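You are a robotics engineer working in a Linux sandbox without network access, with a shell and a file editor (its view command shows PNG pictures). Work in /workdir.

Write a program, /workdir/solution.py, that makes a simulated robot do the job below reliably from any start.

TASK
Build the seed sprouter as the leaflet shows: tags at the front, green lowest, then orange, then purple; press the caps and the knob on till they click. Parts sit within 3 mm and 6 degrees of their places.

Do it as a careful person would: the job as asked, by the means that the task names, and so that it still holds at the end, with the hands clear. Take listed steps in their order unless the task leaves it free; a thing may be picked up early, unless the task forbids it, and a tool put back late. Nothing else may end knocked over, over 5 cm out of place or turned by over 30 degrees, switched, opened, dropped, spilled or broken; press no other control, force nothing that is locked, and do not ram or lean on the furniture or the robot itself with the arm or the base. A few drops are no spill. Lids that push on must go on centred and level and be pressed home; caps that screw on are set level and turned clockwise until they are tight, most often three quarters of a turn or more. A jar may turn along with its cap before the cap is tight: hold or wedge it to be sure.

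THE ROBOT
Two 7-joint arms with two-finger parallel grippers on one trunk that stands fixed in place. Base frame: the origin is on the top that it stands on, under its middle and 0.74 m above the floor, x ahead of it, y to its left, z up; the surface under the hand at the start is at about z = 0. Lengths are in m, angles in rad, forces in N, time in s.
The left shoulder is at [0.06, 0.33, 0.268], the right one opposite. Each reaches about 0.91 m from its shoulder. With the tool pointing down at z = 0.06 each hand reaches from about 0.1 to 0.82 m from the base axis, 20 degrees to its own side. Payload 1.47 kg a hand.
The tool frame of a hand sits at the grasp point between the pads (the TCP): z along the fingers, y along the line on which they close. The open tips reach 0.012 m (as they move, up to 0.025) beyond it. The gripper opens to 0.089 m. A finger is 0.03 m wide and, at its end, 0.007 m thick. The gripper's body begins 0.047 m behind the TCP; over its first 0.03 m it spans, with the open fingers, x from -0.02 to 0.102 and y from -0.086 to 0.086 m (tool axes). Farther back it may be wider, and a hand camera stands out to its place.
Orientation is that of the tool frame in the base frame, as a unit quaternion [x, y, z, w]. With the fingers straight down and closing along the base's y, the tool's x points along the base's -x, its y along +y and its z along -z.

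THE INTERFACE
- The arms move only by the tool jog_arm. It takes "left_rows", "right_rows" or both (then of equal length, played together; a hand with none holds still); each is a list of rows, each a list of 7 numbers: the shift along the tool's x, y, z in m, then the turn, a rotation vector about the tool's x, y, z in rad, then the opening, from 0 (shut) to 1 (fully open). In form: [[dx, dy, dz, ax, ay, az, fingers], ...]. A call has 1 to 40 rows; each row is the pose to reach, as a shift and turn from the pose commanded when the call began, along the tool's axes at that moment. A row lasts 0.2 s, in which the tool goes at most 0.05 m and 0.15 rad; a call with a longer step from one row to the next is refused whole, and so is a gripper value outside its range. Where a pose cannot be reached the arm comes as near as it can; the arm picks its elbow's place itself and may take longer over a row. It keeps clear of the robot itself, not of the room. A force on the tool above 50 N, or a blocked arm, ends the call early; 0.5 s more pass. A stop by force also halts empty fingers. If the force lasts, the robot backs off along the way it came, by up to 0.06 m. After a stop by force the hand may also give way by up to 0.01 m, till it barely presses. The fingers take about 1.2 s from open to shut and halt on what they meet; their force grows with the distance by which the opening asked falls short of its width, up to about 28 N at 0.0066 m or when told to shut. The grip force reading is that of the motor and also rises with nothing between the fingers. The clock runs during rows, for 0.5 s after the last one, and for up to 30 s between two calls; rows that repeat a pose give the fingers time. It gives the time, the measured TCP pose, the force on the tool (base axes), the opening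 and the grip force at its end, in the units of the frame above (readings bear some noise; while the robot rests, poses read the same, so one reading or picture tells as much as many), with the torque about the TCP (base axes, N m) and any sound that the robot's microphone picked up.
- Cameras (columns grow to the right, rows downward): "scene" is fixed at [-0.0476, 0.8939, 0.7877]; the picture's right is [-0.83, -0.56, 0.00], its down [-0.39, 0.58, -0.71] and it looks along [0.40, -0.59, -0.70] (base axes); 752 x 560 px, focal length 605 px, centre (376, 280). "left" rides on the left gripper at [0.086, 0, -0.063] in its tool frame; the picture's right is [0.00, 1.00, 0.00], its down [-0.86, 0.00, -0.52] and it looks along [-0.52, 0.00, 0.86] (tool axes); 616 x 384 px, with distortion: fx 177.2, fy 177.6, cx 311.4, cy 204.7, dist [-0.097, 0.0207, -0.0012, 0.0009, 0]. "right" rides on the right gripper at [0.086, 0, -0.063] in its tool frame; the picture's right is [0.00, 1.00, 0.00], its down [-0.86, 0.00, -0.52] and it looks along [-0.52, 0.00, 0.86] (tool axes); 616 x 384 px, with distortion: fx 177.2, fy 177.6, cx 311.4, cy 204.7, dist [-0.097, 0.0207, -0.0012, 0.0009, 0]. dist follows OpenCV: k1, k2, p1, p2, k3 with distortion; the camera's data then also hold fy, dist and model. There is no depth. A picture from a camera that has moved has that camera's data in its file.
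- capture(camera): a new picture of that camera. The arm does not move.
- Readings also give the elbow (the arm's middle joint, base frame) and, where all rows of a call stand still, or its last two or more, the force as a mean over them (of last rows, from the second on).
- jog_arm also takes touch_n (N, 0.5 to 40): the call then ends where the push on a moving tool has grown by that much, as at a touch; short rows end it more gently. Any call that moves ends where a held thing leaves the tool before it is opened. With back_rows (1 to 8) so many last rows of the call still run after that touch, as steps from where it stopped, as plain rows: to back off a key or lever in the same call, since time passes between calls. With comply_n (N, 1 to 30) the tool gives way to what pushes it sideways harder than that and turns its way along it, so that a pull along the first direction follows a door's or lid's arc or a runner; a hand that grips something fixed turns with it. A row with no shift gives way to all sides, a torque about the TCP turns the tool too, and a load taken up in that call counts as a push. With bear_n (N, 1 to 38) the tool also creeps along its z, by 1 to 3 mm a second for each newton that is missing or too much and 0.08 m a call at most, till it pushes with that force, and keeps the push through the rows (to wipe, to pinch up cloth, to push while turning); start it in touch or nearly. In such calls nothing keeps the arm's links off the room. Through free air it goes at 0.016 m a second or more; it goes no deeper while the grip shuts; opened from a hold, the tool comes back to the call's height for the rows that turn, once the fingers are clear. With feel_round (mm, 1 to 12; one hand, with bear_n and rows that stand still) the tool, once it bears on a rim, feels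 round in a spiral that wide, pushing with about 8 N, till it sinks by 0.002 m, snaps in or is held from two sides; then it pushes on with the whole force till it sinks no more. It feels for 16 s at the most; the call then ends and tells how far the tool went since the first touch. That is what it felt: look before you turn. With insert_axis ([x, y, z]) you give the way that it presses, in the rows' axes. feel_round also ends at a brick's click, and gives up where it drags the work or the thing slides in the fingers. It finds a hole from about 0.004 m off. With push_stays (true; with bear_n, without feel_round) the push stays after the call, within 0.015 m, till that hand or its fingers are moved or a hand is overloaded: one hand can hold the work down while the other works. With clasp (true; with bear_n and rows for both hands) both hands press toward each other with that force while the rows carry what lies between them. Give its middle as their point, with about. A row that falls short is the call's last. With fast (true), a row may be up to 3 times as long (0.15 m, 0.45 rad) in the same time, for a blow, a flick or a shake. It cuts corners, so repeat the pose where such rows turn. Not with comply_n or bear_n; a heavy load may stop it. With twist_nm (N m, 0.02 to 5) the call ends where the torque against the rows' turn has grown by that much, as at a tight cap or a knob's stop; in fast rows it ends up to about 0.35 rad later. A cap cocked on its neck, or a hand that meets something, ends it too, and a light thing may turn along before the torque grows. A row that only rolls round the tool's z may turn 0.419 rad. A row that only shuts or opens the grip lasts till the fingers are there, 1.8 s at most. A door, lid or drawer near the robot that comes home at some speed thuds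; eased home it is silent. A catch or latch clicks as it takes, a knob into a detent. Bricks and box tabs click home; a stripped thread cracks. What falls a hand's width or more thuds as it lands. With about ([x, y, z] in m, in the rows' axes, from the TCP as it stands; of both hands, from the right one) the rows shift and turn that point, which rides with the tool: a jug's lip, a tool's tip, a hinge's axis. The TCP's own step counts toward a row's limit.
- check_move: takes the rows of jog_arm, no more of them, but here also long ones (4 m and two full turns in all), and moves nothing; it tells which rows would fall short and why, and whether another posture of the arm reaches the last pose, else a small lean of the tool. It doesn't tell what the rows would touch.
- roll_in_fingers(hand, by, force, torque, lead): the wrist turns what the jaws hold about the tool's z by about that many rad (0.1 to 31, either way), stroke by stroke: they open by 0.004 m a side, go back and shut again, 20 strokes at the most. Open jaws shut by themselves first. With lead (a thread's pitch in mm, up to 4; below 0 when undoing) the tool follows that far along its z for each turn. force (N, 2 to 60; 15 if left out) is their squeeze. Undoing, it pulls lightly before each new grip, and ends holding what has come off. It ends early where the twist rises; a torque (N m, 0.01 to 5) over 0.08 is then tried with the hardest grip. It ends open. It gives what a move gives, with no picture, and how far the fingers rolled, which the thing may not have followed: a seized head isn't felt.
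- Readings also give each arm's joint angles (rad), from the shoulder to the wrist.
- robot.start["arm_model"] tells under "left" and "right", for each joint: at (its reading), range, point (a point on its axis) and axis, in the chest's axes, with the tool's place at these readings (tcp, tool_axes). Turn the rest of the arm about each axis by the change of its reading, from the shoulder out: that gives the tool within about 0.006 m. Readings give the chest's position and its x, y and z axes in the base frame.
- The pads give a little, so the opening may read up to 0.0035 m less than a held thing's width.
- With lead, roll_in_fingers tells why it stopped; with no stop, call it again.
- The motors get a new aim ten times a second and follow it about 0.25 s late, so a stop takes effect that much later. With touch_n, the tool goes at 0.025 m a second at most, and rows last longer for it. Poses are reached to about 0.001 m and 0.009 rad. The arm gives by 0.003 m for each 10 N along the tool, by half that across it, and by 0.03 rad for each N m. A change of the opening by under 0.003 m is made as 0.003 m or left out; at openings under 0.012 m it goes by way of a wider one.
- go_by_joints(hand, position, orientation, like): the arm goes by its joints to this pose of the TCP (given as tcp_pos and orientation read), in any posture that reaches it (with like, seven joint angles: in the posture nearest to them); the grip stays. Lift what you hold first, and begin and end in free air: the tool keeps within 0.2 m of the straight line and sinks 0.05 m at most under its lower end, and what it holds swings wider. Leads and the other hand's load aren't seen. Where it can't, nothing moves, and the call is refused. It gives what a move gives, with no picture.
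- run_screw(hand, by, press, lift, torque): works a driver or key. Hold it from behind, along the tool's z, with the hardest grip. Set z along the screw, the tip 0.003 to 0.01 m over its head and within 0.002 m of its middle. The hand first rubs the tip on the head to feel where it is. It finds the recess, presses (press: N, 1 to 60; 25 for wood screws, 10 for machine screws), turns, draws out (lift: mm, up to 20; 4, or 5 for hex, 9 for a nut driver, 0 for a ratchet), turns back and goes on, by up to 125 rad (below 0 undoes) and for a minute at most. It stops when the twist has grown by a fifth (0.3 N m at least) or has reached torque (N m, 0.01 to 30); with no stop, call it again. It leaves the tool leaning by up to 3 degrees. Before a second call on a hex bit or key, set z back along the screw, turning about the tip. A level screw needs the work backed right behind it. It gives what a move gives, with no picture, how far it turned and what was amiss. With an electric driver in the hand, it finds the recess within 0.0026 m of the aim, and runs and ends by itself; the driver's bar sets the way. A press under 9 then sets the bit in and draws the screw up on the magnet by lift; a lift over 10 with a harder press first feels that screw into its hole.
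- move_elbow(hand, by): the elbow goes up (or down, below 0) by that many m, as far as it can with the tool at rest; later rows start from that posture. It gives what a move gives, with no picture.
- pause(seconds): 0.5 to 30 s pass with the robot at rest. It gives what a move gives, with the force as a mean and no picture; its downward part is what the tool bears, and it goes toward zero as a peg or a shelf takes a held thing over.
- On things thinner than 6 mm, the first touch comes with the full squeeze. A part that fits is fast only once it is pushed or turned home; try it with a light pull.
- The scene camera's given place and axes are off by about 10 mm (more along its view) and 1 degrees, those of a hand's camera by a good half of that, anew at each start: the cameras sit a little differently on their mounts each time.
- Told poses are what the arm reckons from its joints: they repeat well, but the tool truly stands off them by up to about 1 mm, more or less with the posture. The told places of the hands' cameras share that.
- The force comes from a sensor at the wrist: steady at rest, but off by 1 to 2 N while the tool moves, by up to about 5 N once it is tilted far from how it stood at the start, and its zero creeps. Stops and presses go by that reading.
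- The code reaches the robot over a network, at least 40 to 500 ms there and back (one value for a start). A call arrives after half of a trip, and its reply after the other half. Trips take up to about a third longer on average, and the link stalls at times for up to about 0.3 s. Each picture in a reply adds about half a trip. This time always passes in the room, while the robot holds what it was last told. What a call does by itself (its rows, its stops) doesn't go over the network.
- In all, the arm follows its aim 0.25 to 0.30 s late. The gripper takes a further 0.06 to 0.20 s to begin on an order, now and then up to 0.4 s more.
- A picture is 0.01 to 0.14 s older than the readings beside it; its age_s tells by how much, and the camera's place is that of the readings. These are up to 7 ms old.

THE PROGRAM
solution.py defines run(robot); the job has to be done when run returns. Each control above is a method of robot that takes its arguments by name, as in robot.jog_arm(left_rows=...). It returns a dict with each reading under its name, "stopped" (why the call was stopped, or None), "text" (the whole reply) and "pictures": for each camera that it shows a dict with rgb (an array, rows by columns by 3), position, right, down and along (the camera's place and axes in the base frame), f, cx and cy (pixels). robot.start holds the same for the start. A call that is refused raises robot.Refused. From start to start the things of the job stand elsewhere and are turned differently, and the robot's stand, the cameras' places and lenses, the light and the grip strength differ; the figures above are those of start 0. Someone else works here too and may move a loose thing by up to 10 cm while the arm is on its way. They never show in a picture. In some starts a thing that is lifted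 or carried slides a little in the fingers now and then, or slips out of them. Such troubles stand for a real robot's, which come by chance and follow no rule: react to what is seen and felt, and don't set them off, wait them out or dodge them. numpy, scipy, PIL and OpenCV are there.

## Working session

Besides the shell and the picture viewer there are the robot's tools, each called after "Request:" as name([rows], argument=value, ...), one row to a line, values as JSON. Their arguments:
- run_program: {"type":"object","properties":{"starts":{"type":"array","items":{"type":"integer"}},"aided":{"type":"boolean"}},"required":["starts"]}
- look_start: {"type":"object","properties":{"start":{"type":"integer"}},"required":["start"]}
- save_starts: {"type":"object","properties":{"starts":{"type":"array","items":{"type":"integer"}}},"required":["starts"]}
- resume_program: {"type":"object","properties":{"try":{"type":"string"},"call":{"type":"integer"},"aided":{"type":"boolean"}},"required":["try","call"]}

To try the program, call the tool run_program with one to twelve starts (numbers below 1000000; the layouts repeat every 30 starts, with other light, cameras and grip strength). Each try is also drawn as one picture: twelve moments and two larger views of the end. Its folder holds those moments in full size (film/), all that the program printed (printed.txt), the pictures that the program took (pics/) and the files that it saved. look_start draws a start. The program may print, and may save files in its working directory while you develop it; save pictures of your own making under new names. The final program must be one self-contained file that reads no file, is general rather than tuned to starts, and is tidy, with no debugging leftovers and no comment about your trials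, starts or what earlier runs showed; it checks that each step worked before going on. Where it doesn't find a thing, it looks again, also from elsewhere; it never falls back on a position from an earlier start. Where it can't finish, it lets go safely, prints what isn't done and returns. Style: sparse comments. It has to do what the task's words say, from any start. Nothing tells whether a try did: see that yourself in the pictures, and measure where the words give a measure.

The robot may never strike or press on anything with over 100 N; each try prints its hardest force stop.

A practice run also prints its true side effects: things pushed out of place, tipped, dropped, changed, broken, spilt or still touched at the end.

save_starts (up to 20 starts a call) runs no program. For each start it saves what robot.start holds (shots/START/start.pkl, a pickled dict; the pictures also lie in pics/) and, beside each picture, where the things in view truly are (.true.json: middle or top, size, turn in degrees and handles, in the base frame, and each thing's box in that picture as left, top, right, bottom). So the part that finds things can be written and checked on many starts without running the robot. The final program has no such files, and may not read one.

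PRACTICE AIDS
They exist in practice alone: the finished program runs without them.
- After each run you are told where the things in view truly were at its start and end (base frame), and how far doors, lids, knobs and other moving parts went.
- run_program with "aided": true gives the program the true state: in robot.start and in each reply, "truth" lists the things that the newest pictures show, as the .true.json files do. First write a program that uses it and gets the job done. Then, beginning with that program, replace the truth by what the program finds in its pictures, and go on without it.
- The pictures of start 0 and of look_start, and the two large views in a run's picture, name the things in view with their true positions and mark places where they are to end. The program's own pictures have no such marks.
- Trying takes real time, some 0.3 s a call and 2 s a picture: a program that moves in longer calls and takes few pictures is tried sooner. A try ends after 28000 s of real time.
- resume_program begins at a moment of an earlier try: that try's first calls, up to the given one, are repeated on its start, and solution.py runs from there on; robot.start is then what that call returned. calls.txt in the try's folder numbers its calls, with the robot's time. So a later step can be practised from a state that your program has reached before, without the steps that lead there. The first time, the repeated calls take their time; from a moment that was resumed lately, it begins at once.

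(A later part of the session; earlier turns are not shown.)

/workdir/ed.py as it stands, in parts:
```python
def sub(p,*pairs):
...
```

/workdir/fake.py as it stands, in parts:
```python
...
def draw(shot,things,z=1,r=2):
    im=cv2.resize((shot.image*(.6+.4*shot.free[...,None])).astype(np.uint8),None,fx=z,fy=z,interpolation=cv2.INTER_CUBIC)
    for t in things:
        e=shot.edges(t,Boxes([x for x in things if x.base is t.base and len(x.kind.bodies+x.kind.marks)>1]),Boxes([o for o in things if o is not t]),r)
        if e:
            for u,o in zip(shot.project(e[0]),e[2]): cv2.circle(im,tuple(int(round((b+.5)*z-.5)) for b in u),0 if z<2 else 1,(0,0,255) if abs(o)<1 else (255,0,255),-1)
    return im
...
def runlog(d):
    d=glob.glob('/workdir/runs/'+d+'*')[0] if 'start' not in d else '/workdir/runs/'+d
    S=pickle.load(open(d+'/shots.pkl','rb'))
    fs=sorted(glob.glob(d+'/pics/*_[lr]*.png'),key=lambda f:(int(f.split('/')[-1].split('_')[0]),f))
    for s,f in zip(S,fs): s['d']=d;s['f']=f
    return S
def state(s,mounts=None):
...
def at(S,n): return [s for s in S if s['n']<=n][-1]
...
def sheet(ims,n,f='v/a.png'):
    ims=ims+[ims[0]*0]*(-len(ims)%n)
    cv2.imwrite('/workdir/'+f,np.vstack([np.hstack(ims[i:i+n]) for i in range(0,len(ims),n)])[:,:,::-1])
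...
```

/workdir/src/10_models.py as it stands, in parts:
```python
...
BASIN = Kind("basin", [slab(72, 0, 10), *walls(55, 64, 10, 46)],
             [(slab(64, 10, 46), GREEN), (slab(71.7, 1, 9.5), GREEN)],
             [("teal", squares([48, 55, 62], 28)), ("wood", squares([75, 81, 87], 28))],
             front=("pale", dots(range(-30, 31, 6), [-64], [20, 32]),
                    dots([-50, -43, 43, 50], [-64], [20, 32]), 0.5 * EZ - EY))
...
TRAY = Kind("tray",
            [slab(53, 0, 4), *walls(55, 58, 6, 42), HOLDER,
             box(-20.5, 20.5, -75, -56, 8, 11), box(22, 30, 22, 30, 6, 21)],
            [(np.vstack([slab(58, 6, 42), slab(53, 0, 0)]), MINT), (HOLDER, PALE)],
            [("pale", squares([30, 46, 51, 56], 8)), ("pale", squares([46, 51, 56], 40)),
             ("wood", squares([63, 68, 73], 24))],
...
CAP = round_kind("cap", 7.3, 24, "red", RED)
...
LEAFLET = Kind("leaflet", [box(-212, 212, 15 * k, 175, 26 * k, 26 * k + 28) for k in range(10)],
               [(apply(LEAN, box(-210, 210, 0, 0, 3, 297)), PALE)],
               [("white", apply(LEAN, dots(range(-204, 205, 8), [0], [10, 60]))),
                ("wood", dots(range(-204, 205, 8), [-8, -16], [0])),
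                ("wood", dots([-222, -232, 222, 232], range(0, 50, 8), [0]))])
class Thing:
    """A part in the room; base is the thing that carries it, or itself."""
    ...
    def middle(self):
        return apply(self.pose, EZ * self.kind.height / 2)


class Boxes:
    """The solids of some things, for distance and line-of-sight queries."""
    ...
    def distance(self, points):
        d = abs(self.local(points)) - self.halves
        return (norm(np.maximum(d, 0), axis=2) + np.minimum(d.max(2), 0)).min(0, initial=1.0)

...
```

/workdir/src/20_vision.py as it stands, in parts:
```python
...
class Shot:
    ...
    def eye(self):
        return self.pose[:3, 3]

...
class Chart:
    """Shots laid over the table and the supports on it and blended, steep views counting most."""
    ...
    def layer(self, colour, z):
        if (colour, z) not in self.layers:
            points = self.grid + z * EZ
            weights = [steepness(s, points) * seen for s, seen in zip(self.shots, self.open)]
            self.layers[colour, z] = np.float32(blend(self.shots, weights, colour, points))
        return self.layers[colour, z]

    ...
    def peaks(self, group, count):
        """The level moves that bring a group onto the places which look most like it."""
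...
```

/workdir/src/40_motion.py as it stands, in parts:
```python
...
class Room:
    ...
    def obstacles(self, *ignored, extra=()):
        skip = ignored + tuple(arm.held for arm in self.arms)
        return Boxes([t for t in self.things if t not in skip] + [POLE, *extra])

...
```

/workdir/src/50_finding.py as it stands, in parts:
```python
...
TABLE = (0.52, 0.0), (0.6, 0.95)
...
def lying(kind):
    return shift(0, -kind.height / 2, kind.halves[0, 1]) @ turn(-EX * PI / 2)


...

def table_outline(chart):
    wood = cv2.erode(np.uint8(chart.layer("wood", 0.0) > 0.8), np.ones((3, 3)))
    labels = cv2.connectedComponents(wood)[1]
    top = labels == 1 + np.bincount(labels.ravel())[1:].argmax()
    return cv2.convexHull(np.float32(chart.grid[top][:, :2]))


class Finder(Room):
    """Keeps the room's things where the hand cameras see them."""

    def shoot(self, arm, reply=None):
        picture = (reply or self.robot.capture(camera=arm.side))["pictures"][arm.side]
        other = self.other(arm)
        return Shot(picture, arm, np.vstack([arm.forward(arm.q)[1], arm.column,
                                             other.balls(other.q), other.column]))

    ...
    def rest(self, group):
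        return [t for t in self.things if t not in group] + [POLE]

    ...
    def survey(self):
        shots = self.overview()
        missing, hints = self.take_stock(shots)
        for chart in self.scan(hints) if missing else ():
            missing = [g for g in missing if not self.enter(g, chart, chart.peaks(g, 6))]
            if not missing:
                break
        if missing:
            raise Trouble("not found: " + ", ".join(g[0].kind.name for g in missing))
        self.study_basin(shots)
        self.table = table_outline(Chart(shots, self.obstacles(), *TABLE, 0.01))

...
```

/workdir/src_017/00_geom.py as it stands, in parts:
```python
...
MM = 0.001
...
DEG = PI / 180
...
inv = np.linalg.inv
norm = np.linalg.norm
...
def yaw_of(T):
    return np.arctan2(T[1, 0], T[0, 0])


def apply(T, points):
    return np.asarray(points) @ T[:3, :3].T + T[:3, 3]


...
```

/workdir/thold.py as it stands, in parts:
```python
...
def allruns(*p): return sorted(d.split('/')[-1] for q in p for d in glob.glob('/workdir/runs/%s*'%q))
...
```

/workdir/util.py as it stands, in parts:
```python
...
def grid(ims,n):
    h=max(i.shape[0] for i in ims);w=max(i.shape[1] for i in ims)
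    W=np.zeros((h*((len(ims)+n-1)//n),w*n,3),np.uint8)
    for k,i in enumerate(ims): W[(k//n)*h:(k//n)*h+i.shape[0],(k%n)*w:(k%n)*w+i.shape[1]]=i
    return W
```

```bash
cd /workdir && cat dev_log.py dev_resume.py lg.sh lg2.sh sm.py ed.py build.sh; echo ------; cat fake.py thold.py texam.py ex_go.py ex_drop.py
```

```text
import pickle,time,traceback
np.set_printoptions(precision=2,suppress=True,linewidth=170)
LOG=open('log.txt','w',buffering=1);STATE={'n':0,'clock':0,'truth':None,'shots':[]}
def note(*a): print('#%d t%.0f'%(STATE['n'],STATE['clock']),*[round(float(x),3) if isinstance(x,(float,np.floating)) else x for x in a],file=LOG)
Builder.note=Arm.note=staticmethod(note)
class Spy:
    def __init__(s,r): s.r=r;s.start=r.start;s.Refused=r.Refused
    def __getattr__(s,name):
        def f(**k):
            try: r=getattr(s.r,name)(**k)
            except s.Refused as e: note('REFUSED',name,e);raise
            STATE['n']+=1;STATE['clock']=r.get('clock',STATE['clock'])
            if r.get('truth') and name=='capture': STATE['truth']=r['truth']
            if name!='capture':
                sd=k.get('hand') or ('left' if 'left_rows' in k else 'right')
                o={a:b for a,b in k.items() if 'rows' not in a and name=='jog_arm'}
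                ex=[l for l in r['text'].split('\n') if l and not l.startswith(('left_','right_','chest','clock','left joints','right joints'))];ex=[l.replace('the force on the tool changed by as much as was asked','TOUCH').split('; the commanded')[0] for l in ex]
                if o or r['stopped'] or ex or name!='jog_arm':
                    note('   ',name,sd,o,'pos',np.array(r[sd+'_tcp_pos'])*1000,'F',r[sd+'_wrist_force'],'w',r[sd+'_gripper_width'],' / '.join(ex)[:330])
            return r
        return f
_shoot=Builder.shoot
def shoot(self,arm,reply=None):
    reply=reply or self.robot.capture(camera=arm.side)
    sh=_shoot(self,arm,reply)
    pic=dict(reply['pictures'][arm.side]);pic['rgb']=None
    STATE['shots'].append(dict(n=STATE['n'],side=arm.side,pic=pic,arms=[(b.q,b.pose,b.width) for b in self.arms],mounts=[b.mount for b in self.arms],
        things=[(t.kind.name,t.pose,t.base.kind.name) for t in self.things],held=self.things.index(arm.held) if arm.held in self.things else None,truth=reply.get('truth'),table=getattr(self,'table',None)))
    return sh
Builder.shoot=shoot
def traced(name,show):
    f=getattr(Builder,name)
    def g(self,*a,**k):
        t=time.process_time();r=f(self,*a,**k);s=show(self,r,*a)
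        if s is not None: note(name,*s,'(%.1fs)'%(time.process_time()-t))
        return r
    setattr(Builder,name,g)
traced('rate',lambda s,r,g,sh,*a:(g[0].kind.name,r,g[0].middle*1000) if a[1:] and len(sh)==1 else None)
traced('take_stock',lambda s,r,*a:([g[0].kind.name for g in r[0]],[b.mount*1000 for b in s.arms]))
traced('study_basin',lambda s,r,*a:([b.mount*1000 for b in s.arms],))
traced('face',lambda s,r,t,sh,*a:(t.kind.name,r) if t.kind is BASIN and t in s.things or len(sh)==1 and r<.5 else None)
traced('overlook',lambda s,r,*a:a)
NM={'green tag':'mung','orange tag':'lentil','purple tag':'radish','sieve':'seed sieve','lid':'sprouter lid'}
def true_of(t):
    m=apply(t.pose,(t.kind.corners.min(0)+t.kind.corners.max(0))/2)
    c=sorted([x for x in STATE['truth'] or [] if NM.get(t.kind.name,t.kind.name) in x['name']],key=lambda x:norm(x['centre']-m))
    return ((m*1000).round(),'tilt %.0f'%(np.arccos(np.clip(t.pose[2,2],-1,1))/DEG))+(('err',((m-c[0]['centre'])*1000).round(),'true tilt',c[0]['tilt']) if c else ())
traced('find_part',lambda s,r,t:true_of(t))
traced('plan',lambda s,r,*a:())
_run=run
def run(robot):
    try: _run(Spy(robot))
    except Exception: note(traceback.format_exc());print('CRASH')
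    note('end');pickle.dump(STATE['shots'],open('shots.pkl','wb'))

import glob
RES=eval(open('/workdir/resume.txt').read())
def restore(robot):
    d=glob.glob('/workdir/runs/'+RES['run']+'*')[0];S=pickle.load(open(d+'/shots.pkl','rb'))
    s=[x for x in S if x['n']>=RES['shot']][0]
    st=pickle.load(open('/workdir/shots/%d/start.pkl'%(int(d.split('start')[-1])%30),'rb'))
    st.update({k:v for k,v in robot.start.items()});robot.start=st
    STATE['n']=RES['call']
    W=Builder(robot);K={k.name:k for k in KIT+TAGS+[DIVIDER]}
    for a,m in zip(W.arms,s['mounts']): a.mount=m
    W.things=[Thing(K[n],p) for n,p,b in s['things']]
    for t,(n,p,b) in zip(W.things,s['things']):
        if n=='cap': t.pose=y_down(CAP,p)
        if b!=n: t.base=next(x for x in W.things if x.kind.name==b)
    arm=W.arms[s['side']=='right'];W.table=s['table']
    if s['held'] is not None: arm.held=W.things[s['held']];arm.hold=arm.first_hold=inv(s['arms'][s['side']=='right'][1])@arm.held.pose;arm.opening=0
    return W,arm
def _run(robot):
    W,arm=restore(robot)
    todo=list(steps())[len(W.group(W.basin))-1:][:RES.get('steps',99)]
    if 'code' in RES: exec(open(RES['code']).read(),{**globals(),**locals()});return
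    if arm.held:
        kind,seat=todo.pop(0)
        goal=min(alike(kind,W.basin.pose@seat),key=lambda T:gap(T,arm.held.pose)[1])
        W.insert(arm,inv(W.basin.pose)@goal)
    for kind,seat in todo: W.fetch(kind,seat)
#!/bin/bash
grep -v "go_by\|plan (\|touch_n': 6.*[0-9] $" /workdir/runs/$1*start$2/log.txt | sed "s/jog_arm //;s/(0.[0-9]s)//;s/stopped in row//;s/(right hand)//;s/(left hand)//;s/  */ /g;s/'touch_n': /T/" | cut -c1-330
#!/bin/bash
./lg.sh $1 $2 | grep -v "overlook\|TOUCH\|{T\|seen 0\| down \|refine .* 0.[6-9]\|rate .* 0.[5-9]\|FELL\|thud$" | sed 's/ t[0-9]* / /;s/\.0,/,/g;s/\.0\]/]/g' | cut -c1-${3:-200}
import sys,glob,re
for d in sorted(sum([glob.glob('/workdir/runs/%s*'%r) for r in sys.argv[1:]],[])):
    out=[];cur=None
    def flush():
        if cur: out.append(cur['name']+(':%d'%cur['n'] if cur['n']>1 else '')+('(%.1f)'%cur['s'] if abs(cur['s'])>1.5 else '')+''.join(cur['x']))
    for l in open(d+'/log.txt'):
        w=l.split()
        if len(w)<3 or l[0]!='#':
            if l.startswith(('<run','Val','Ind','Typ','Att','cv2','Nam','Key','numpy')): out.append('!!'+l.strip()[-70:])
            continue
        if w[2]=='plan' and len(w)>4:
            flush();cur=dict(name=w[3][:3]+('' if 'True' in l else '*')+('L' if 'left' in l else 'R'),n=0,s=0,x=[],f=0)
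        elif w[2]=='face' and w[3]=='basin': out.append('label'+w[4])
        elif w[2]=='overlook': (cur['x'] if cur else out).append('^')
        elif w[2] in('end','Traceback'): flush();cur=None;out.append(w[1])
        elif not cur: continue
        elif w[2]=='short': cur['n']+=1;cur['s']=float(w[3])
        elif w[2]=='press': cur['f']=float(re.findall(r'-?\d+\.?\d*',l.split('press')[1])[2])
        elif w[2]=='seen' and (float(w[3])>6 or float(w[4])>.15): cur['x'].append('[moved %s %.0f %.2f]'%(w[0],float(w[3]),float(w[4])))
        elif w[2] in('FELL','EXAMINE'): cur['x'].append('x' if w[2]=='EXAMINE' else '')
        elif w[2]=='find_part':
            v=re.findall(r'-?\d+',l.split('find_part')[1]);cur['x'].append('[found z%s t%s'%(v[2],v[3])+(' e%d t%s]'%(max(abs(int(x)) for x in v[4:7]),v[7]) if 'err' in l else ']'))
        elif w[2].isupper(): cur['x'].append('[%s %s]'%(w[0],' '.join(w[2:]).replace('TROUBLE the ','')))
        elif w[2]=='hold':
            v=[float(x) for x in re.findall(r'-?\d+\.?\d*',l.split('hold')[1])]
            if v[0]<.5 or max(abs(v[1]),abs(v[2]))>3.3 or abs(v[3])>(100 if cur['name'][:3] in('cap','kno') else 35): cur['x'].append('{%s %.2f %.0f %.0f %.0f}'%(w[0],*v[:4]))
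        elif 'heard' in l:
            h=l.split('heard: ')[1].split('/')[0].strip();cur['x'].append('<%s>'%(h if h!='snap' else '%.0fN'%float(l.split('F [')[1].split(']')[0].split(',')[2])))
    print(d.split('/')[-1],*out)
def sub(p,*pairs):
    p='/workdir/'+p;s=open(p).read()
    for a,b in zip(pairs[::2],pairs[1::2]):
        if isinstance(a,tuple):
            i=s.index(a[0]);j=s.index(a[1],i) if a[1] else len(s);s=s[:i]+b+s[j:]
        else:
            assert s.count(a)==1,(p,a,s.count(a));s=s.replace(a,b)
    open(p,'w').write(s)
#!/bin/bash
cd /workdir; cat src/*.py "$@" > solution.py; python3 -m py_compile solution.py
------
from util import *
import pickle,time,sys
exec(''.join(open(f).read() for f in sorted(glob.glob('/workdir/src/*.py'))))
np.set_printoptions(precision=4,suppress=True,linewidth=170)
class Fake:
    class Refused(Exception): pass
    def __init__(s,n): s.start=pickle.load(open(f'/workdir/shots/{n%30}/start.pkl','rb'))
def truth(s):
    T={}
    for f in glob.glob(f'/workdir/shots/{s%30}/pics/*.true.json'):
        for t in json.load(open(f))['things']:
            t['pose']=flat(*t['centre'],t['yaw']*DEG)
            if 'tray' in t['name']: t['pose']=t['pose']@shift(y=.0125)
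            T[(t['name'],tuple(t['centre']))]=t
    return list(T.values())
def mkshots(W,S):
    out=[]
    for side,pic,st in S:
        for a,(q,p,w) in zip(W.arms,st): a.q,a.pose,a.width=q,p,w;a.aim=p;a.opening=w
        a=W.arms[side=='right'];o=W.other(a)
        out.append(Shot(pic,a,np.vstack([a.forward(a.q)[1],o.balls(o.q),a.column,o.column])))
    return out
def draw(shot,things,z=1,r=2):
    im=cv2.resize((shot.image*(.6+.4*shot.free[...,None])).astype(np.uint8),None,fx=z,fy=z,interpolation=cv2.INTER_CUBIC)
    for t in things:
        e=shot.edges(t,Boxes([x for x in things if x.base is t.base and len(x.kind.bodies+x.kind.marks)>1]),Boxes([o for o in things if o is not t]),r)
        if e:
            for u,o in zip(shot.project(e[0]),e[2]): cv2.circle(im,tuple(int(round((b+.5)*z-.5)) for b in u),0 if z<2 else 1,(0,0,255) if abs(o)<1 else (255,0,255),-1)
    return im
KINDS={k.name:k for k in KIT+TAGS+[DIVIDER]}
def runlog(d):
    d=glob.glob('/workdir/runs/'+d+'*')[0] if 'start' not in d else '/workdir/runs/'+d
    S=pickle.load(open(d+'/shots.pkl','rb'))
    fs=sorted(glob.glob(d+'/pics/*_[lr]*.png'),key=lambda f:(int(f.split('/')[-1].split('_')[0]),f))
    for s,f in zip(S,fs): s['d']=d;s['f']=f
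    return S
def state(s,mounts=None):
    W=Builder(Fake(int(s['d'].split('start')[-1])));W.note=print
    for a,m in zip(W.arms,mounts or s['mounts']): a.mount=m
    pic=dict(s['pic']);pic['rgb']=cv2.imread(s['f'])[:,:,::-1].copy()
    W.things=[Thing(KINDS[n],p) for n,p,b in s['things']]
    for t,(n,p,b) in zip(W.things,s['things']):
        if b!=n: t.base=next(x for x in W.things if x.kind.name==b)
    sh=mkshots(W,[(s['side'],pic,s['arms'])])[0]
    if s['held'] is not None: sh.arm.held=W.things[s['held']];sh.arm.hold=inv(sh.arm.pose)@sh.arm.held.pose
    W.table=s.get('table') if s.get('table') is not None else np.float32([[0,-.6],[.75,-.6],[.75,.7],[0,.7]])[:,None]
    return W,sh
def at(S,n): return [s for s in S if s['n']<=n][-1]
def crop(sh,p,r=24,z=4,txt='',im=None,g=1):
    u=sh.project(p);im=sh.image if im is None else im
    c=cv2.getRectSubPix(np.uint8(255*(np.clip(im,0,255)/255)**g),(2*r,2*r),(float(u[0]),float(u[1])));c=cv2.resize(c,None,fx=z,fy=z,interpolation=cv2.INTER_CUBIC)
    cv2.putText(c,txt,(2,12),0,.42,(0,0,255),1);return c
def sheet(ims,n,f='v/a.png'):
    ims=ims+[ims[0]*0]*(-len(ims)%n)
    cv2.imwrite('/workdir/'+f,np.vstack([np.hstack(ims[i:i+n]) for i in range(0,len(ims),n)])[:,:,::-1])
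def events(run,word):
    import re
    return [(int(l.split()[0][1:]),l) for l in open('/workdir/runs/%s/log.txt'%run) if l[0]=='#' and re.search(word,l)]
from fake import *
np.set_printoptions(precision=1)
NM={'green tag':'mung','orange tag':'lentil','purple tag':'radish','sieve':'seed sieve','lid':'sprouter lid'}
def true_of(s,t,r=.04):
    c=[x for x in s['truth'] or [] if NM.get(t.kind.name,t.kind.name) in x['name']]
    c=sorted([x for x in c if norm(x['centre']-mid(t))<r],key=lambda x:norm(x['centre']-mid(t)))
    return c[0] if c else None
def mid(t): return apply(t.pose,(t.kind.corners.min(0)+t.kind.corners.max(0))/2)
def first_holds(runs):
  for r in runs:
    prev=None
    for s in runlog(r):
        if s['held'] is not None and prev is None: yield r,s
        prev=s['held']
def allruns(*p): return sorted(d.split('/')[-1] for q in p for d in glob.glob('/workdir/runs/%s*'%q))
if __name__=='__main__':
  N=0;U=0
  for r,s in first_holds(allruns(*sys.argv[1:])):
    n,p,b=s['things'][s['held']];t=Thing(KINDS[n],p);x=true_of(s,t,.025);N+=1;U+=x is None
    if x:
        d=s['arms'][s['side']=='right'][1][:3,:3].T@(x['centre']-mid(t))*1e3
        if norm(d)>2.6 or x['tilt']>2: print(r,s['n'],n,d,x['tilt'])
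  print(N,U)
from thold import *
import re
def cases(runs):
  for r in runs:
    S=runlog(r);name=None;guess=None
    for n,l in events(r,'DROP|EXAMINE|looks|left the fingers'):
        if 'DROP' in l: name=re.search('DROP (.*?) [N(]',l)[1]
        elif 'fingers' in l: name=re.search('the (.*?) left',l)[1]
        elif 'looks' in l:
            if not any(m==n for m,_ in events(r,'EXAMINE')): n0=n
        else: yield r,name,at(S,n0),[s for s in S if s['n']<=n][-int(l.split()[3]):]
def load(name,s0,ss):
    W,sh0=state(s0);shots=[state(s)[1] for s in ss];W.note=lambda *a:0
    t=min([t for t in W.things if t.kind.name==name],key=lambda t:gap(t.pose,np.eye(4))[1]);t.fallen=True
    sup=[x for x in W.things if t.kind not in LARGE and x.kind is not LEAFLET]
    return W,sh0,shots,t,sup
def solve(name,s0,ss):
    W,sh0,shots,t,sup=load(name,s0,ss);t0=time.time()
    P=W.likely_poses(t,Chart([sh0],Boxes(W.rest([t])),t.middle[:2],(.33,.33),3*MM,sup),8)
    W.circle=lambda *a:shots;out=[];W.note=lambda *a:out.append(a[-1])
    c=np.mean([s.eye for s in shots],0);k=np.argmin([norm((Thing(t.kind,T).middle-c)[:2]).round(1) for T in P]+[9])
    ok=k<len(P) and W.examine(t,P[k],sup);x=true_of(ss[-1],t,.06)
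    print(ss[-1]['n'],name,'cand',k,len(P),ok,np.round(out[-1:],2),'tilt %.0f'%(np.arccos(np.clip(t.pose[2,2],-1,1))/DEG),x and ((mid(t)-x['centre'])*1e3,x['tilt']),'%.0fs'%(time.time()-t0))
    return W,shots,t
if __name__=='__main__':
  for r,name,s0,ss in cases(allruns(sys.argv[1])):
    if sys.argv[2:] and str(ss[-1]['n']) not in sys.argv[2:]: continue
    W,shots,t=solve(name,s0,ss)
    if t.kind in PLATES: W.find_top(t,shots[-1])
    tk=W.takes(t,t.pose)
    try: p,last=W.plan(t,W.basin.pose@dict(steps())[t.kind],True);print('   takes',len(tk),'cost %.1f'%p.cost,p.arm.side,p.hold[:3,3]*1e3,p.goal[:3,3]*1e3)
    except Trouble as e: print('   takes',len(tk),e,len(W.free_spots(t)))
seats=dict(steps())
thing=min([t for t in W.things if t.kind.name==RES['name']],key=lambda t:t.pose[2,2]);thing.fallen=True
for _ in range(RES.get('tries',1)): W.attempt(thing,seats[thing.kind],True)
rng=np.random.default_rng(RES.get('seed',0));K={k.name:k for k in KIT+TAGS+[DIVIDER]};seats=dict(steps())
def drop(thing,where,h):
    for _ in range(3):
        try:
            if where is None: xy=W.free_spots(thing)[rng.integers(5)][:2]
            else:
                o=[t for t in W.things if t.kind.name==where[0] and t is not thing];o=min(o,key=lambda t:norm(t.middle-thing.middle));xy=apply(o.pose,[where[1]*MM,where[2]*MM,0])[:2]
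            ps=W.takes(thing,thing.pose);plan=min(ps,key=lambda p:p.cost+3*norm(p.arm.shoulder[:2]-xy));W.inspect(plan.arm,thing,thing.pose@inv(plan.hold));W.take(thing,plan);a=plan.arm
            T=min([flat(*xy,h*MM,y)@turn(EX*RES.get('tilt',.25))@inv(a.hold) for y in rng.random(3)*6.3],key=lambda T:W.effort(a,T,0,W.obstacles()))
            W.travel(a,T);a.held=None;a.opening=.06
            d=rng.normal(size=2);d*=.01/norm(d)
            a.jog([shift(*d*min(k,3))@T for k in range(1,7)]);thing.astray=True;return
        except Trouble as e: note('DEV',e);W.clear_hands(seats[thing.kind])
for name,where,h in RES['drops']:
    c=[t for t in W.things if t.kind.name==name and t.base is not W.basin and not t.astray and (upright(t.pose) or t.kind is CAP)]
    if not c: continue
    thing=c[0];drop(thing,where,h);note('DROP',name,where)
    try:
        for _ in range(RES.get('tries',4)):
            W.attempt(thing,seats[thing.kind],True)
            if thing.pose[2,2]>.99999 and abs(thing.pose[2,3])<MM and not thing.astray and not thing.failed:
                p=W.takes(thing,thing.pose)[0];W.inspect(p.arm,thing,thing.pose@inv(p.hold))
                if upright(thing.pose): note('OK',*true_of(thing));break
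    except Trouble as e: note('LOST',e)
```

```bash
cd /workdir && ./lg.sh 022 19 | head -70; cat > t19.py <<'E'
from thold import *
S=runlog('022_start19')
ims=[]
for n in (54,57):
    s=at(S,n);W,sh=state(s)
    print([ (x['name'],x['centre'],x.get('yaw'),x.get('tilt'),x.get('size')) for x in s['truth'] if 'cap' in x['name'] or 'leaf' in x['name']])
    ims.append(draw(sh,[t for t in W.things if t.kind in (LEAFLET,BASIN)],2))
L=[t for t in W.things if t.kind is LEAFLET][0];print(L.pose*1000, apply(inv(L.pose),[.474,-.024,.007])*1000)
sheet(ims,1)
E
python3 t19.py
```

```text
#23 t43 take_stock [] [array([-6.39, 3.22, 4.25, 8.77, 1.36, 1.28]), array([ 2.15, 1.54, -13.16, -3.09, -1.44, -4.24])] (25.1s)
#42 t106 face basin 0.807 
#42 t106 study_basin [array([-6.2 , 2.72, 3.54, 6.94, 1.03, 2.02]), array([ 2.1 , 0.67, -14.52, -6.17, -1.39, -4.63])] (2.6s)
#44 t112 rate cap 0.528 [420.2 -48.11 7.3 ] 
#44 t112 mouth 0.092 False 0.156
#44 t112 plan cap left 1.296 False [0.6 0.29 0.01]
#47 t136 rate cap 0.866 [421.06 -48.45 7.3 ] 
#47 t136 seen 1.325 0.046
#49 t140 refine cap 0.0 [0. 0. 0.]
#49 t140 TROUBLE the cap is not where it was
#49 t140 plan cap right 1.818 False [0.45 0.24 0.01]
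#52 t168 rate cap 0.0 [421.06 -48.45 7.3 ] 
#52 t168 FELL [415.02 -38.08 7.3 ]
#54 t171 overlook 0.421 -0.048 
#54 t171 looks (0.05, [634.0, 192.0, 7.0]) (0.04, [499.0, 195.0, 12.0]) (0.02, [670.0, 186.0, 7.0])
#57 t187 overlook 0.2 -0.6 
#57 t187 looks
#60 t203 overlook 0.2 -0.2 
#60 t203 looks (0.09, [494.0, 103.0, 12.0]) (0.0, [311.0, 106.0, 22.0]) (0.0, [362.0, 46.0, 22.0])
#68 t223 looks (0.06, [468.0, 95.0, 17.0]) (0.0, [465.0, 90.0, 22.0])
#68 t223 EXAMINE 4 0.0
#70 t228 overlook 0.2 0.2 
#70 t228 looks (0.09, [347.0, 326.0, 12.0]) (0.04, [278.0, 197.0, 7.0]) (0.03, [458.0, 413.0, 16.0])
#80 t245 looks (0.07, [364.0, 315.0, 7.0]) (0.06, [369.0, 310.0, 12.0])
#80 t245 EXAMINE 4 0.0
#84 t266 overlook 0.2 0.6 
#84 t266 looks (0.1, [362.0, 303.0, 12.0]) (0.0, [443.0, 510.0, 16.0]) (0.0, [467.0, 522.0, 16.0])
#94 t284 looks (0.05, [352.0, 325.0, 12.0]) (0.0, [357.0, 320.0, 7.0])
#94 t284 EXAMINE 4 0.0
#97 t300 overlook 0.47 0.6 
#97 t300 looks (0.0, [524.0, 426.0, 12.0]) (0.0, [551.0, 438.0, 12.0]) (0.0, [308.0, 330.0, 16.0])
#100 t312 overlook 0.47 0.2 
#100 t312 looks (0.07, [560.0, 230.0, 12.0]) (0.02, [284.0, 161.0, 7.0]) (0.02, [281.0, 197.0, 7.0])
#108 t325 looks (0.02, [516.0, 210.0, 12.0]) (0.0, [526.0, 202.0, 11.0])
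#108 t325 EXAMINE 4 0.0
#108 t325 overlook 0.47 -0.2 
#110 t332 overlook 0.47 -0.6 
#110 t332 looks
#114 t346 overlook 0.75 -0.6 
#114 t346 looks
#117 t358 overlook 0.75 -0.2 
#117 t358 looks (0.0, [504.0, 37.0, 12.0]) (0.0, [504.0, 40.0, 7.0])
#119 t361 overlook 0.75 0.2 
#119 t361 looks (0.06, [624.0, 146.0, 12.0]) (0.05, [477.0, 134.0, 12.0]) (0.0, [510.0, 206.0, 12.0])
#121 t364 overlook 0.75 0.6 
#121 t364 looks (0.0, [861.0, 414.0, 12.0]) (0.0, [867.0, 390.0, 12.0]) (0.0, [891.0, 372.0, 12.0])
#121 t364 STOPPED the cap is nowhere to be seen
#124 t381 end
[('siphon cap', [0.474, -0.024, 0.007], 164.0, 90, [0.015, 0.015, 0.024]), ('siphon cap', [0.653, 0.189, 0.008], 164.0, 90, [0.015, 0.015, 0.024])]
[('siphon cap', [0.474, -0.024, 0.007], 164.0, 90, [0.015, 0.015, 0.024]), ('siphon cap', [0.653, 0.189, 0.008], 164.0, 90, [0.015, 0.015, 0.024])]
[[-751.4  659.9    0.   507. ]
 [-659.9 -751.4    0.   -26.1]
 [   0.     0.  1000.    -0. ]
 [   0.     0.     0.  1000. ]] [ 23.4 -23.4   7. ]
```

View /workdir/v/a.png

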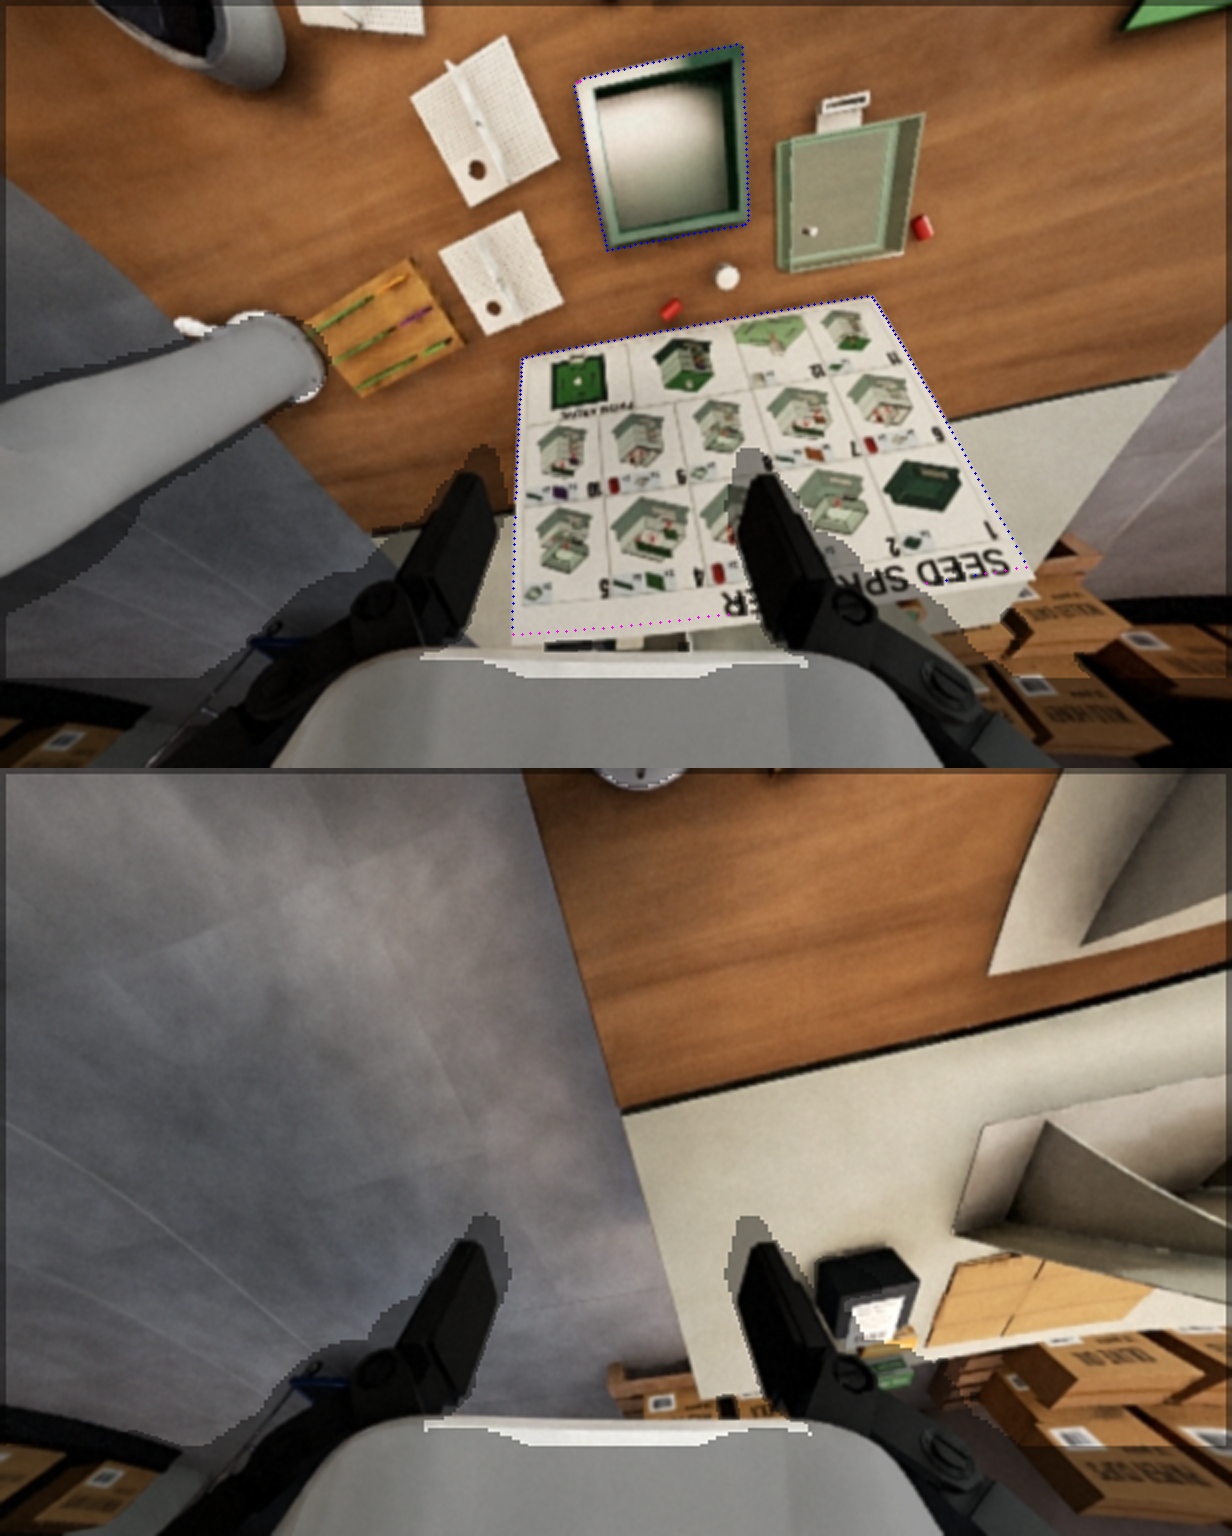

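```bash
cd /workdir && cat > t19.py <<'E'
from thold import *
S=runlog('022_start19')
s=at(S,54);W,sh=state(s)
t=min([t for t in W.things if t.kind is CAP],key=lambda t:norm(t.middle[:2]-[.421,-.048]))
sup=[x for x in W.things if x.kind is not LEAFLET]
ch=Chart([sh],Boxes(W.rest([t])),t.middle[:2],(.33,.33),3*MM,sup)
print(W.table[:,0]*1000)
for shape in (np.eye(4),lying(CAP)):
    g=Thing(CAP,shape,True)
    print([ (Thing(CAP,T@shape).middle*1000).round() for T in ch.peaks([g],8)])
print([(x.middle*1000).round() for x in W.things if x.kind is CAP])
E
python3 t19.py
```

```text
[[1100.  280.]
 [ 910.  480.]
 [ 850.  540.]
 [ 820.  570.]
 [ 530.  850.]
 [ 450.  780.]
 [ -80.  260.]
 [ -80.   50.]
 [ -70.   50.]
 [ 910.   70.]
 [1070.  230.]
 [1080.  240.]
 [1090.  250.]
 [1100.  270.]]
[array([472., -24.,  12.]), array([649., 189.,  12.]), array([667., 189.,  12.]), array([439., 135.,  22.]), array([508.,  39.,  12.]), array([571., 234.,  12.]), array([646., 159.,  12.]), array([499., 195.,  12.])]
[array([472., -24.,   7.]), array([652., 189.,   7.]), array([475.,  -6.,   7.]), array([472., -42.,   7.]), array([634., 192.,   7.]), array([670., 186.,   7.]), array([490., -18.,   7.]), array([505.,  39.,   7.])]
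[array([421., -48.,  12.]), array([281., 178.,   7.]), array([652., 188.,   7.])]
```

```bash
cd /workdir && cat > ttab.py <<'E'
from thold import *
ims=[]
def outline2(chart, boxes):
    wood = cv2.erode(np.uint8(chart.layer("wood", 0.0) > 0.8), np.ones((3, 3))) > 0
    used = boxes.distance(chart.grid.reshape(-1, 3)).reshape(wood.shape) < 0.05
    labels = cv2.connectedComponents(np.uint8(wood | used))[1]
    top = wood & (labels == np.bincount(labels[wood]).argmax())
    return cv2.convexHull(np.float32(chart.grid[top][:, :2]))
seen=set()
for r in allruns('01','02')[::-1]:
    k=int(r.split('start')[-1])%30
    try: S=runlog(r)
    except Exception: continue
    if k in seen or len(S)<20 or S[0]['n']: continue
    seen.add(k)
    s=S[19];W,_=state(s);shots=[state(x,s['mounts'])[1] for x in S[:10]]
    ch=Chart(shots,W.obstacles(),*TABLE,.01)
    im=cv2.cvtColor(np.uint8(255*ch.layer('wood',0.)),cv2.COLOR_GRAY2RGB);im=cv2.resize(im,None,fx=2,fy=2)
    for H,c in ((table_outline(ch),(255,0,0)),(outline2(ch,Boxes([t for t in W.things if t.kind is not LEAFLET])),(0,255,0))):
        cv2.polylines(im,[np.int32((H[:,0]-ch.grid[0,0,:2])[:,::-1]*200)],True,c)
    cv2.putText(im,str(k),(2,14),0,.5,(0,255,255),1);ims.append(im)
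sheet(ims,4)
E
python3 ttab.py
```

```text
(no output)
```

View /workdir/v/a.png

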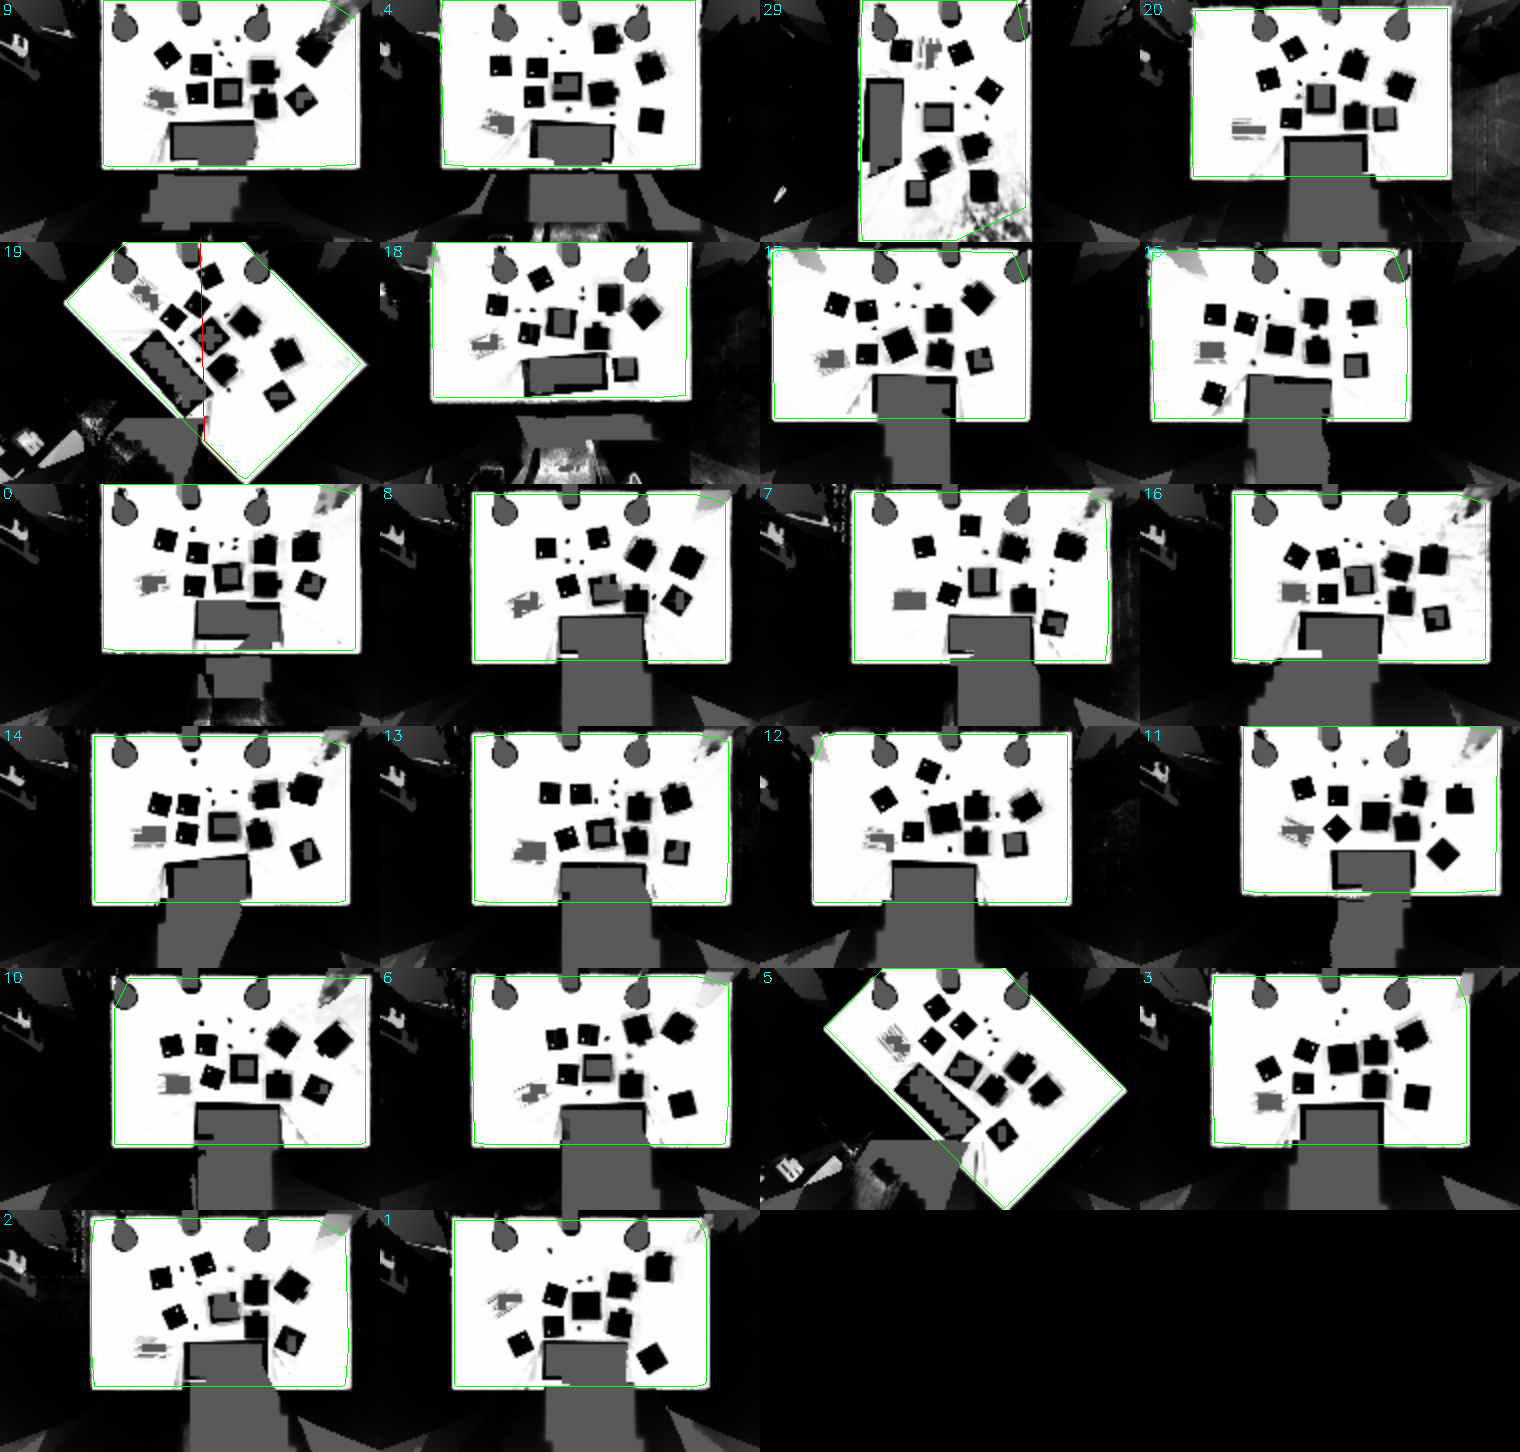

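```bash
cd /workdir && python3 - <<'E'
from ed import sub
sub('src/50_finding.py',('def table_outline','class Finder'),'''def table_outline(chart, parts):
    """The hull of the wood that surrounds the parts."""
    wood = cv2.erode(np.uint8(chart.layer("wood", 0.0) > 0.8), np.ones((3, 3))) > 0
    used = Boxes(parts).distance(chart.grid.reshape(-1, 3)).reshape(wood.shape) < 0.05
    labels = cv2.connectedComponents(np.uint8(wood | used))[1]
    top = wood & (labels == np.bincount(labels[wood]).argmax())
    return cv2.convexHull(np.float32(chart.grid[top][:, :2]))


''','''        self.table = table_outline(Chart(shots, self.obstacles(), *TABLE, 0.01))''','''        self.table = table_outline(Chart(shots, self.obstacles(), *TABLE, 0.01),
                                   [t for t in self.things if t.kind is not LEAFLET])''')
E
./lg.sh 022 29 | awk -F'[# ]' '$2>=330 && $2<=375' | cut -c1-200; cat > t29.py <<'E'
from thold import *
S=runlog('022_start29')
ims=[]
for s in S:
    if 335<=s['n']<=356 or s is S[19]:
        W,sh=state(s)
        t=min([t for t in W.things if t.kind is TRAY],key=lambda t:t.base is W.basin or -t.middle[0])
        print(s['n'],t.middle*1000,yaw_of(t.pose)/DEG,[(x['centre'],x['yaw']) for x in s['truth'] if 'tray' in x['name']])
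        if s is not S[19]: ims.append(draw(sh,[t],1))
sheet(ims,2)
E
python3 t29.py
```

```text
#331 t747 left {T3.5} pos [520.7 -59.4 117.5] F [0.3, -0.6, -0.2] w 0.003 33 : TOUCH
#331 t747 short -0.201 [-0.16 0.55] [0. 0.]
#334 t750 refine basin 0.912 [-0.27 0.14 -0.74]
#334 t750 confirm 0.893 [-0. -0.68 0.04 0.75 -0.33 -5.71]
#334 t750 plan tray left 1.796 True [ 0.5 -0.06 0.11]
#337 t760 rate tray 0.568 [817.75 153.44 21. ] 
#337 t760 face tray 0.406 
#337 t760 seen 1.287 0.001
#339 t765 refine tray 0.942 [-0.22 0.89 2.23]
#346 t777 hold 0.959 [ 0.11 -1.52 -2.16]
#346 t777 refine basin 0.842 [ 0.78 0.15 -1.85]
#348 t782 left {T3.5} pos [444. -57.7 156.7] F [0.2, -0.6, 0.1] w 0.003 16 : TOUCH
#348 t782 short 1.38 [0.08 0.49] [0. 0.]
#351 t786 refine basin 0.78 [0.05 0.58 3.08]
#351 t786 confirm 0.789 [-0.05 -0.44 1.31 0.23 4.39 -5.02]
#351 t786 plan sieve right 3.809 True [ 0.5 -0.06 0.11]
#354 t793 rate sieve 0.9 [ 171.45 -245.5 14. ] 
#354 t793 seen 1.405 0.0
#356 t795 refine sieve 0.719 [-0.42 -0.8 -0.9 ]
#363 t811 hold 0.254 [ -0.2 4.47 -39.51]
#363 t811 refine basin 0.836 [ 0.34 -1.22 -10.04]
#365 t820 right {T3.5} pos [500.1 -74.2 161.9] F [-1.9, -1.0, 2.1] w 0.003 32 : TOUCH
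#365 t820 short 10.497 [0.2 0.64] [0. 0.]
#367 t823 right {T3.5} pos [500.1 -75.7 161.8] F [-1.9, -1.0, 2.4] w 0.003 8 : TOUCH
#367 t823 short 10.397 [ 0.2 -0.86] [ 0. -1.2]
#369 t827 right {T3.5} pos [499.5 -73.4 161.6] F [-1.8, -1.2, 2.3] w 0.003 8 : TOUCH
#369 t827 short 10.197 [-0.4 1.44] [-0.4 1.4]
#371 t830 right {T3.5} pos [499.1 -74.7 162.1] F [-2.0, -1.1, 2.2] w 0.003 8 : TOUCH
#371 t830 short 10.697 [-0.8 0.14] [-1. -0.2]
#373 t834 right {T3.5} pos [500.9 -74.6 162. ] F [-2.1, -0.8, 1.9] w 0.003 8 : TOUCH
#373 t834 short 10.597 [1. 0.24] [1.2 0. ]
#375 t837 right {T3.5} pos [501.2 -73.5 162.1] F [-2.1, -1.0, 2.3] w 0.003 8 : TOUCH
#375 t837 short 10.697 [1.3 1.34] [0.8 1.6]
46 [818.9 152.8  21. ] -178.469860218309 [([0.641, 0.132, 0.021], -165.0), ([0.711, -0.07, 0.021], -154.0), ([0.83, 0.153, 0.021], 92.0)]
337 [818.9 152.8  21. ] -178.469860218309 [([0.5, -0.048, 0.095], -180.0), ([0.5, -0.048, 0.06], 180.0), ([0.83, 0.153, 0.021], 92.0)]
339 [817.8 153.4  21. ] -178.3904763614416 [([0.5, -0.048, 0.095], -180.0), ([0.5, -0.048, 0.06], 180.0), ([0.83, 0.153, 0.021], 92.0)]
346 [500.7 -59.3 156.8] 179.88599604195852 [([0.5, -0.048, 0.095], -180.0), ([0.5, -0.048, 0.06], 180.0), ([0.513, -0.059, 0.157], 90.0)]
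351 [500.4 -60.3 130. ] 179.909389105701 [([0.5, -0.047, 0.095], -180.0), ([0.5, -0.048, 0.06], 180.0), ([0.512, -0.06, 0.13], 90.0)]
354 [500.4 -60.8  60. ] -179.91399094749653 [([0.5, -0.047, 0.095], -180.0), ([0.5, -0.048, 0.06], 180.0), ([0.512, -0.06, 0.13], 90.0)]
356 [500.4 -60.8  60. ] -179.91399094749653 [([0.5, -0.047, 0.095], -180.0), ([0.5, -0.048, 0.06], 180.0), ([0.512, -0.06, 0.13], 90.0)]
```

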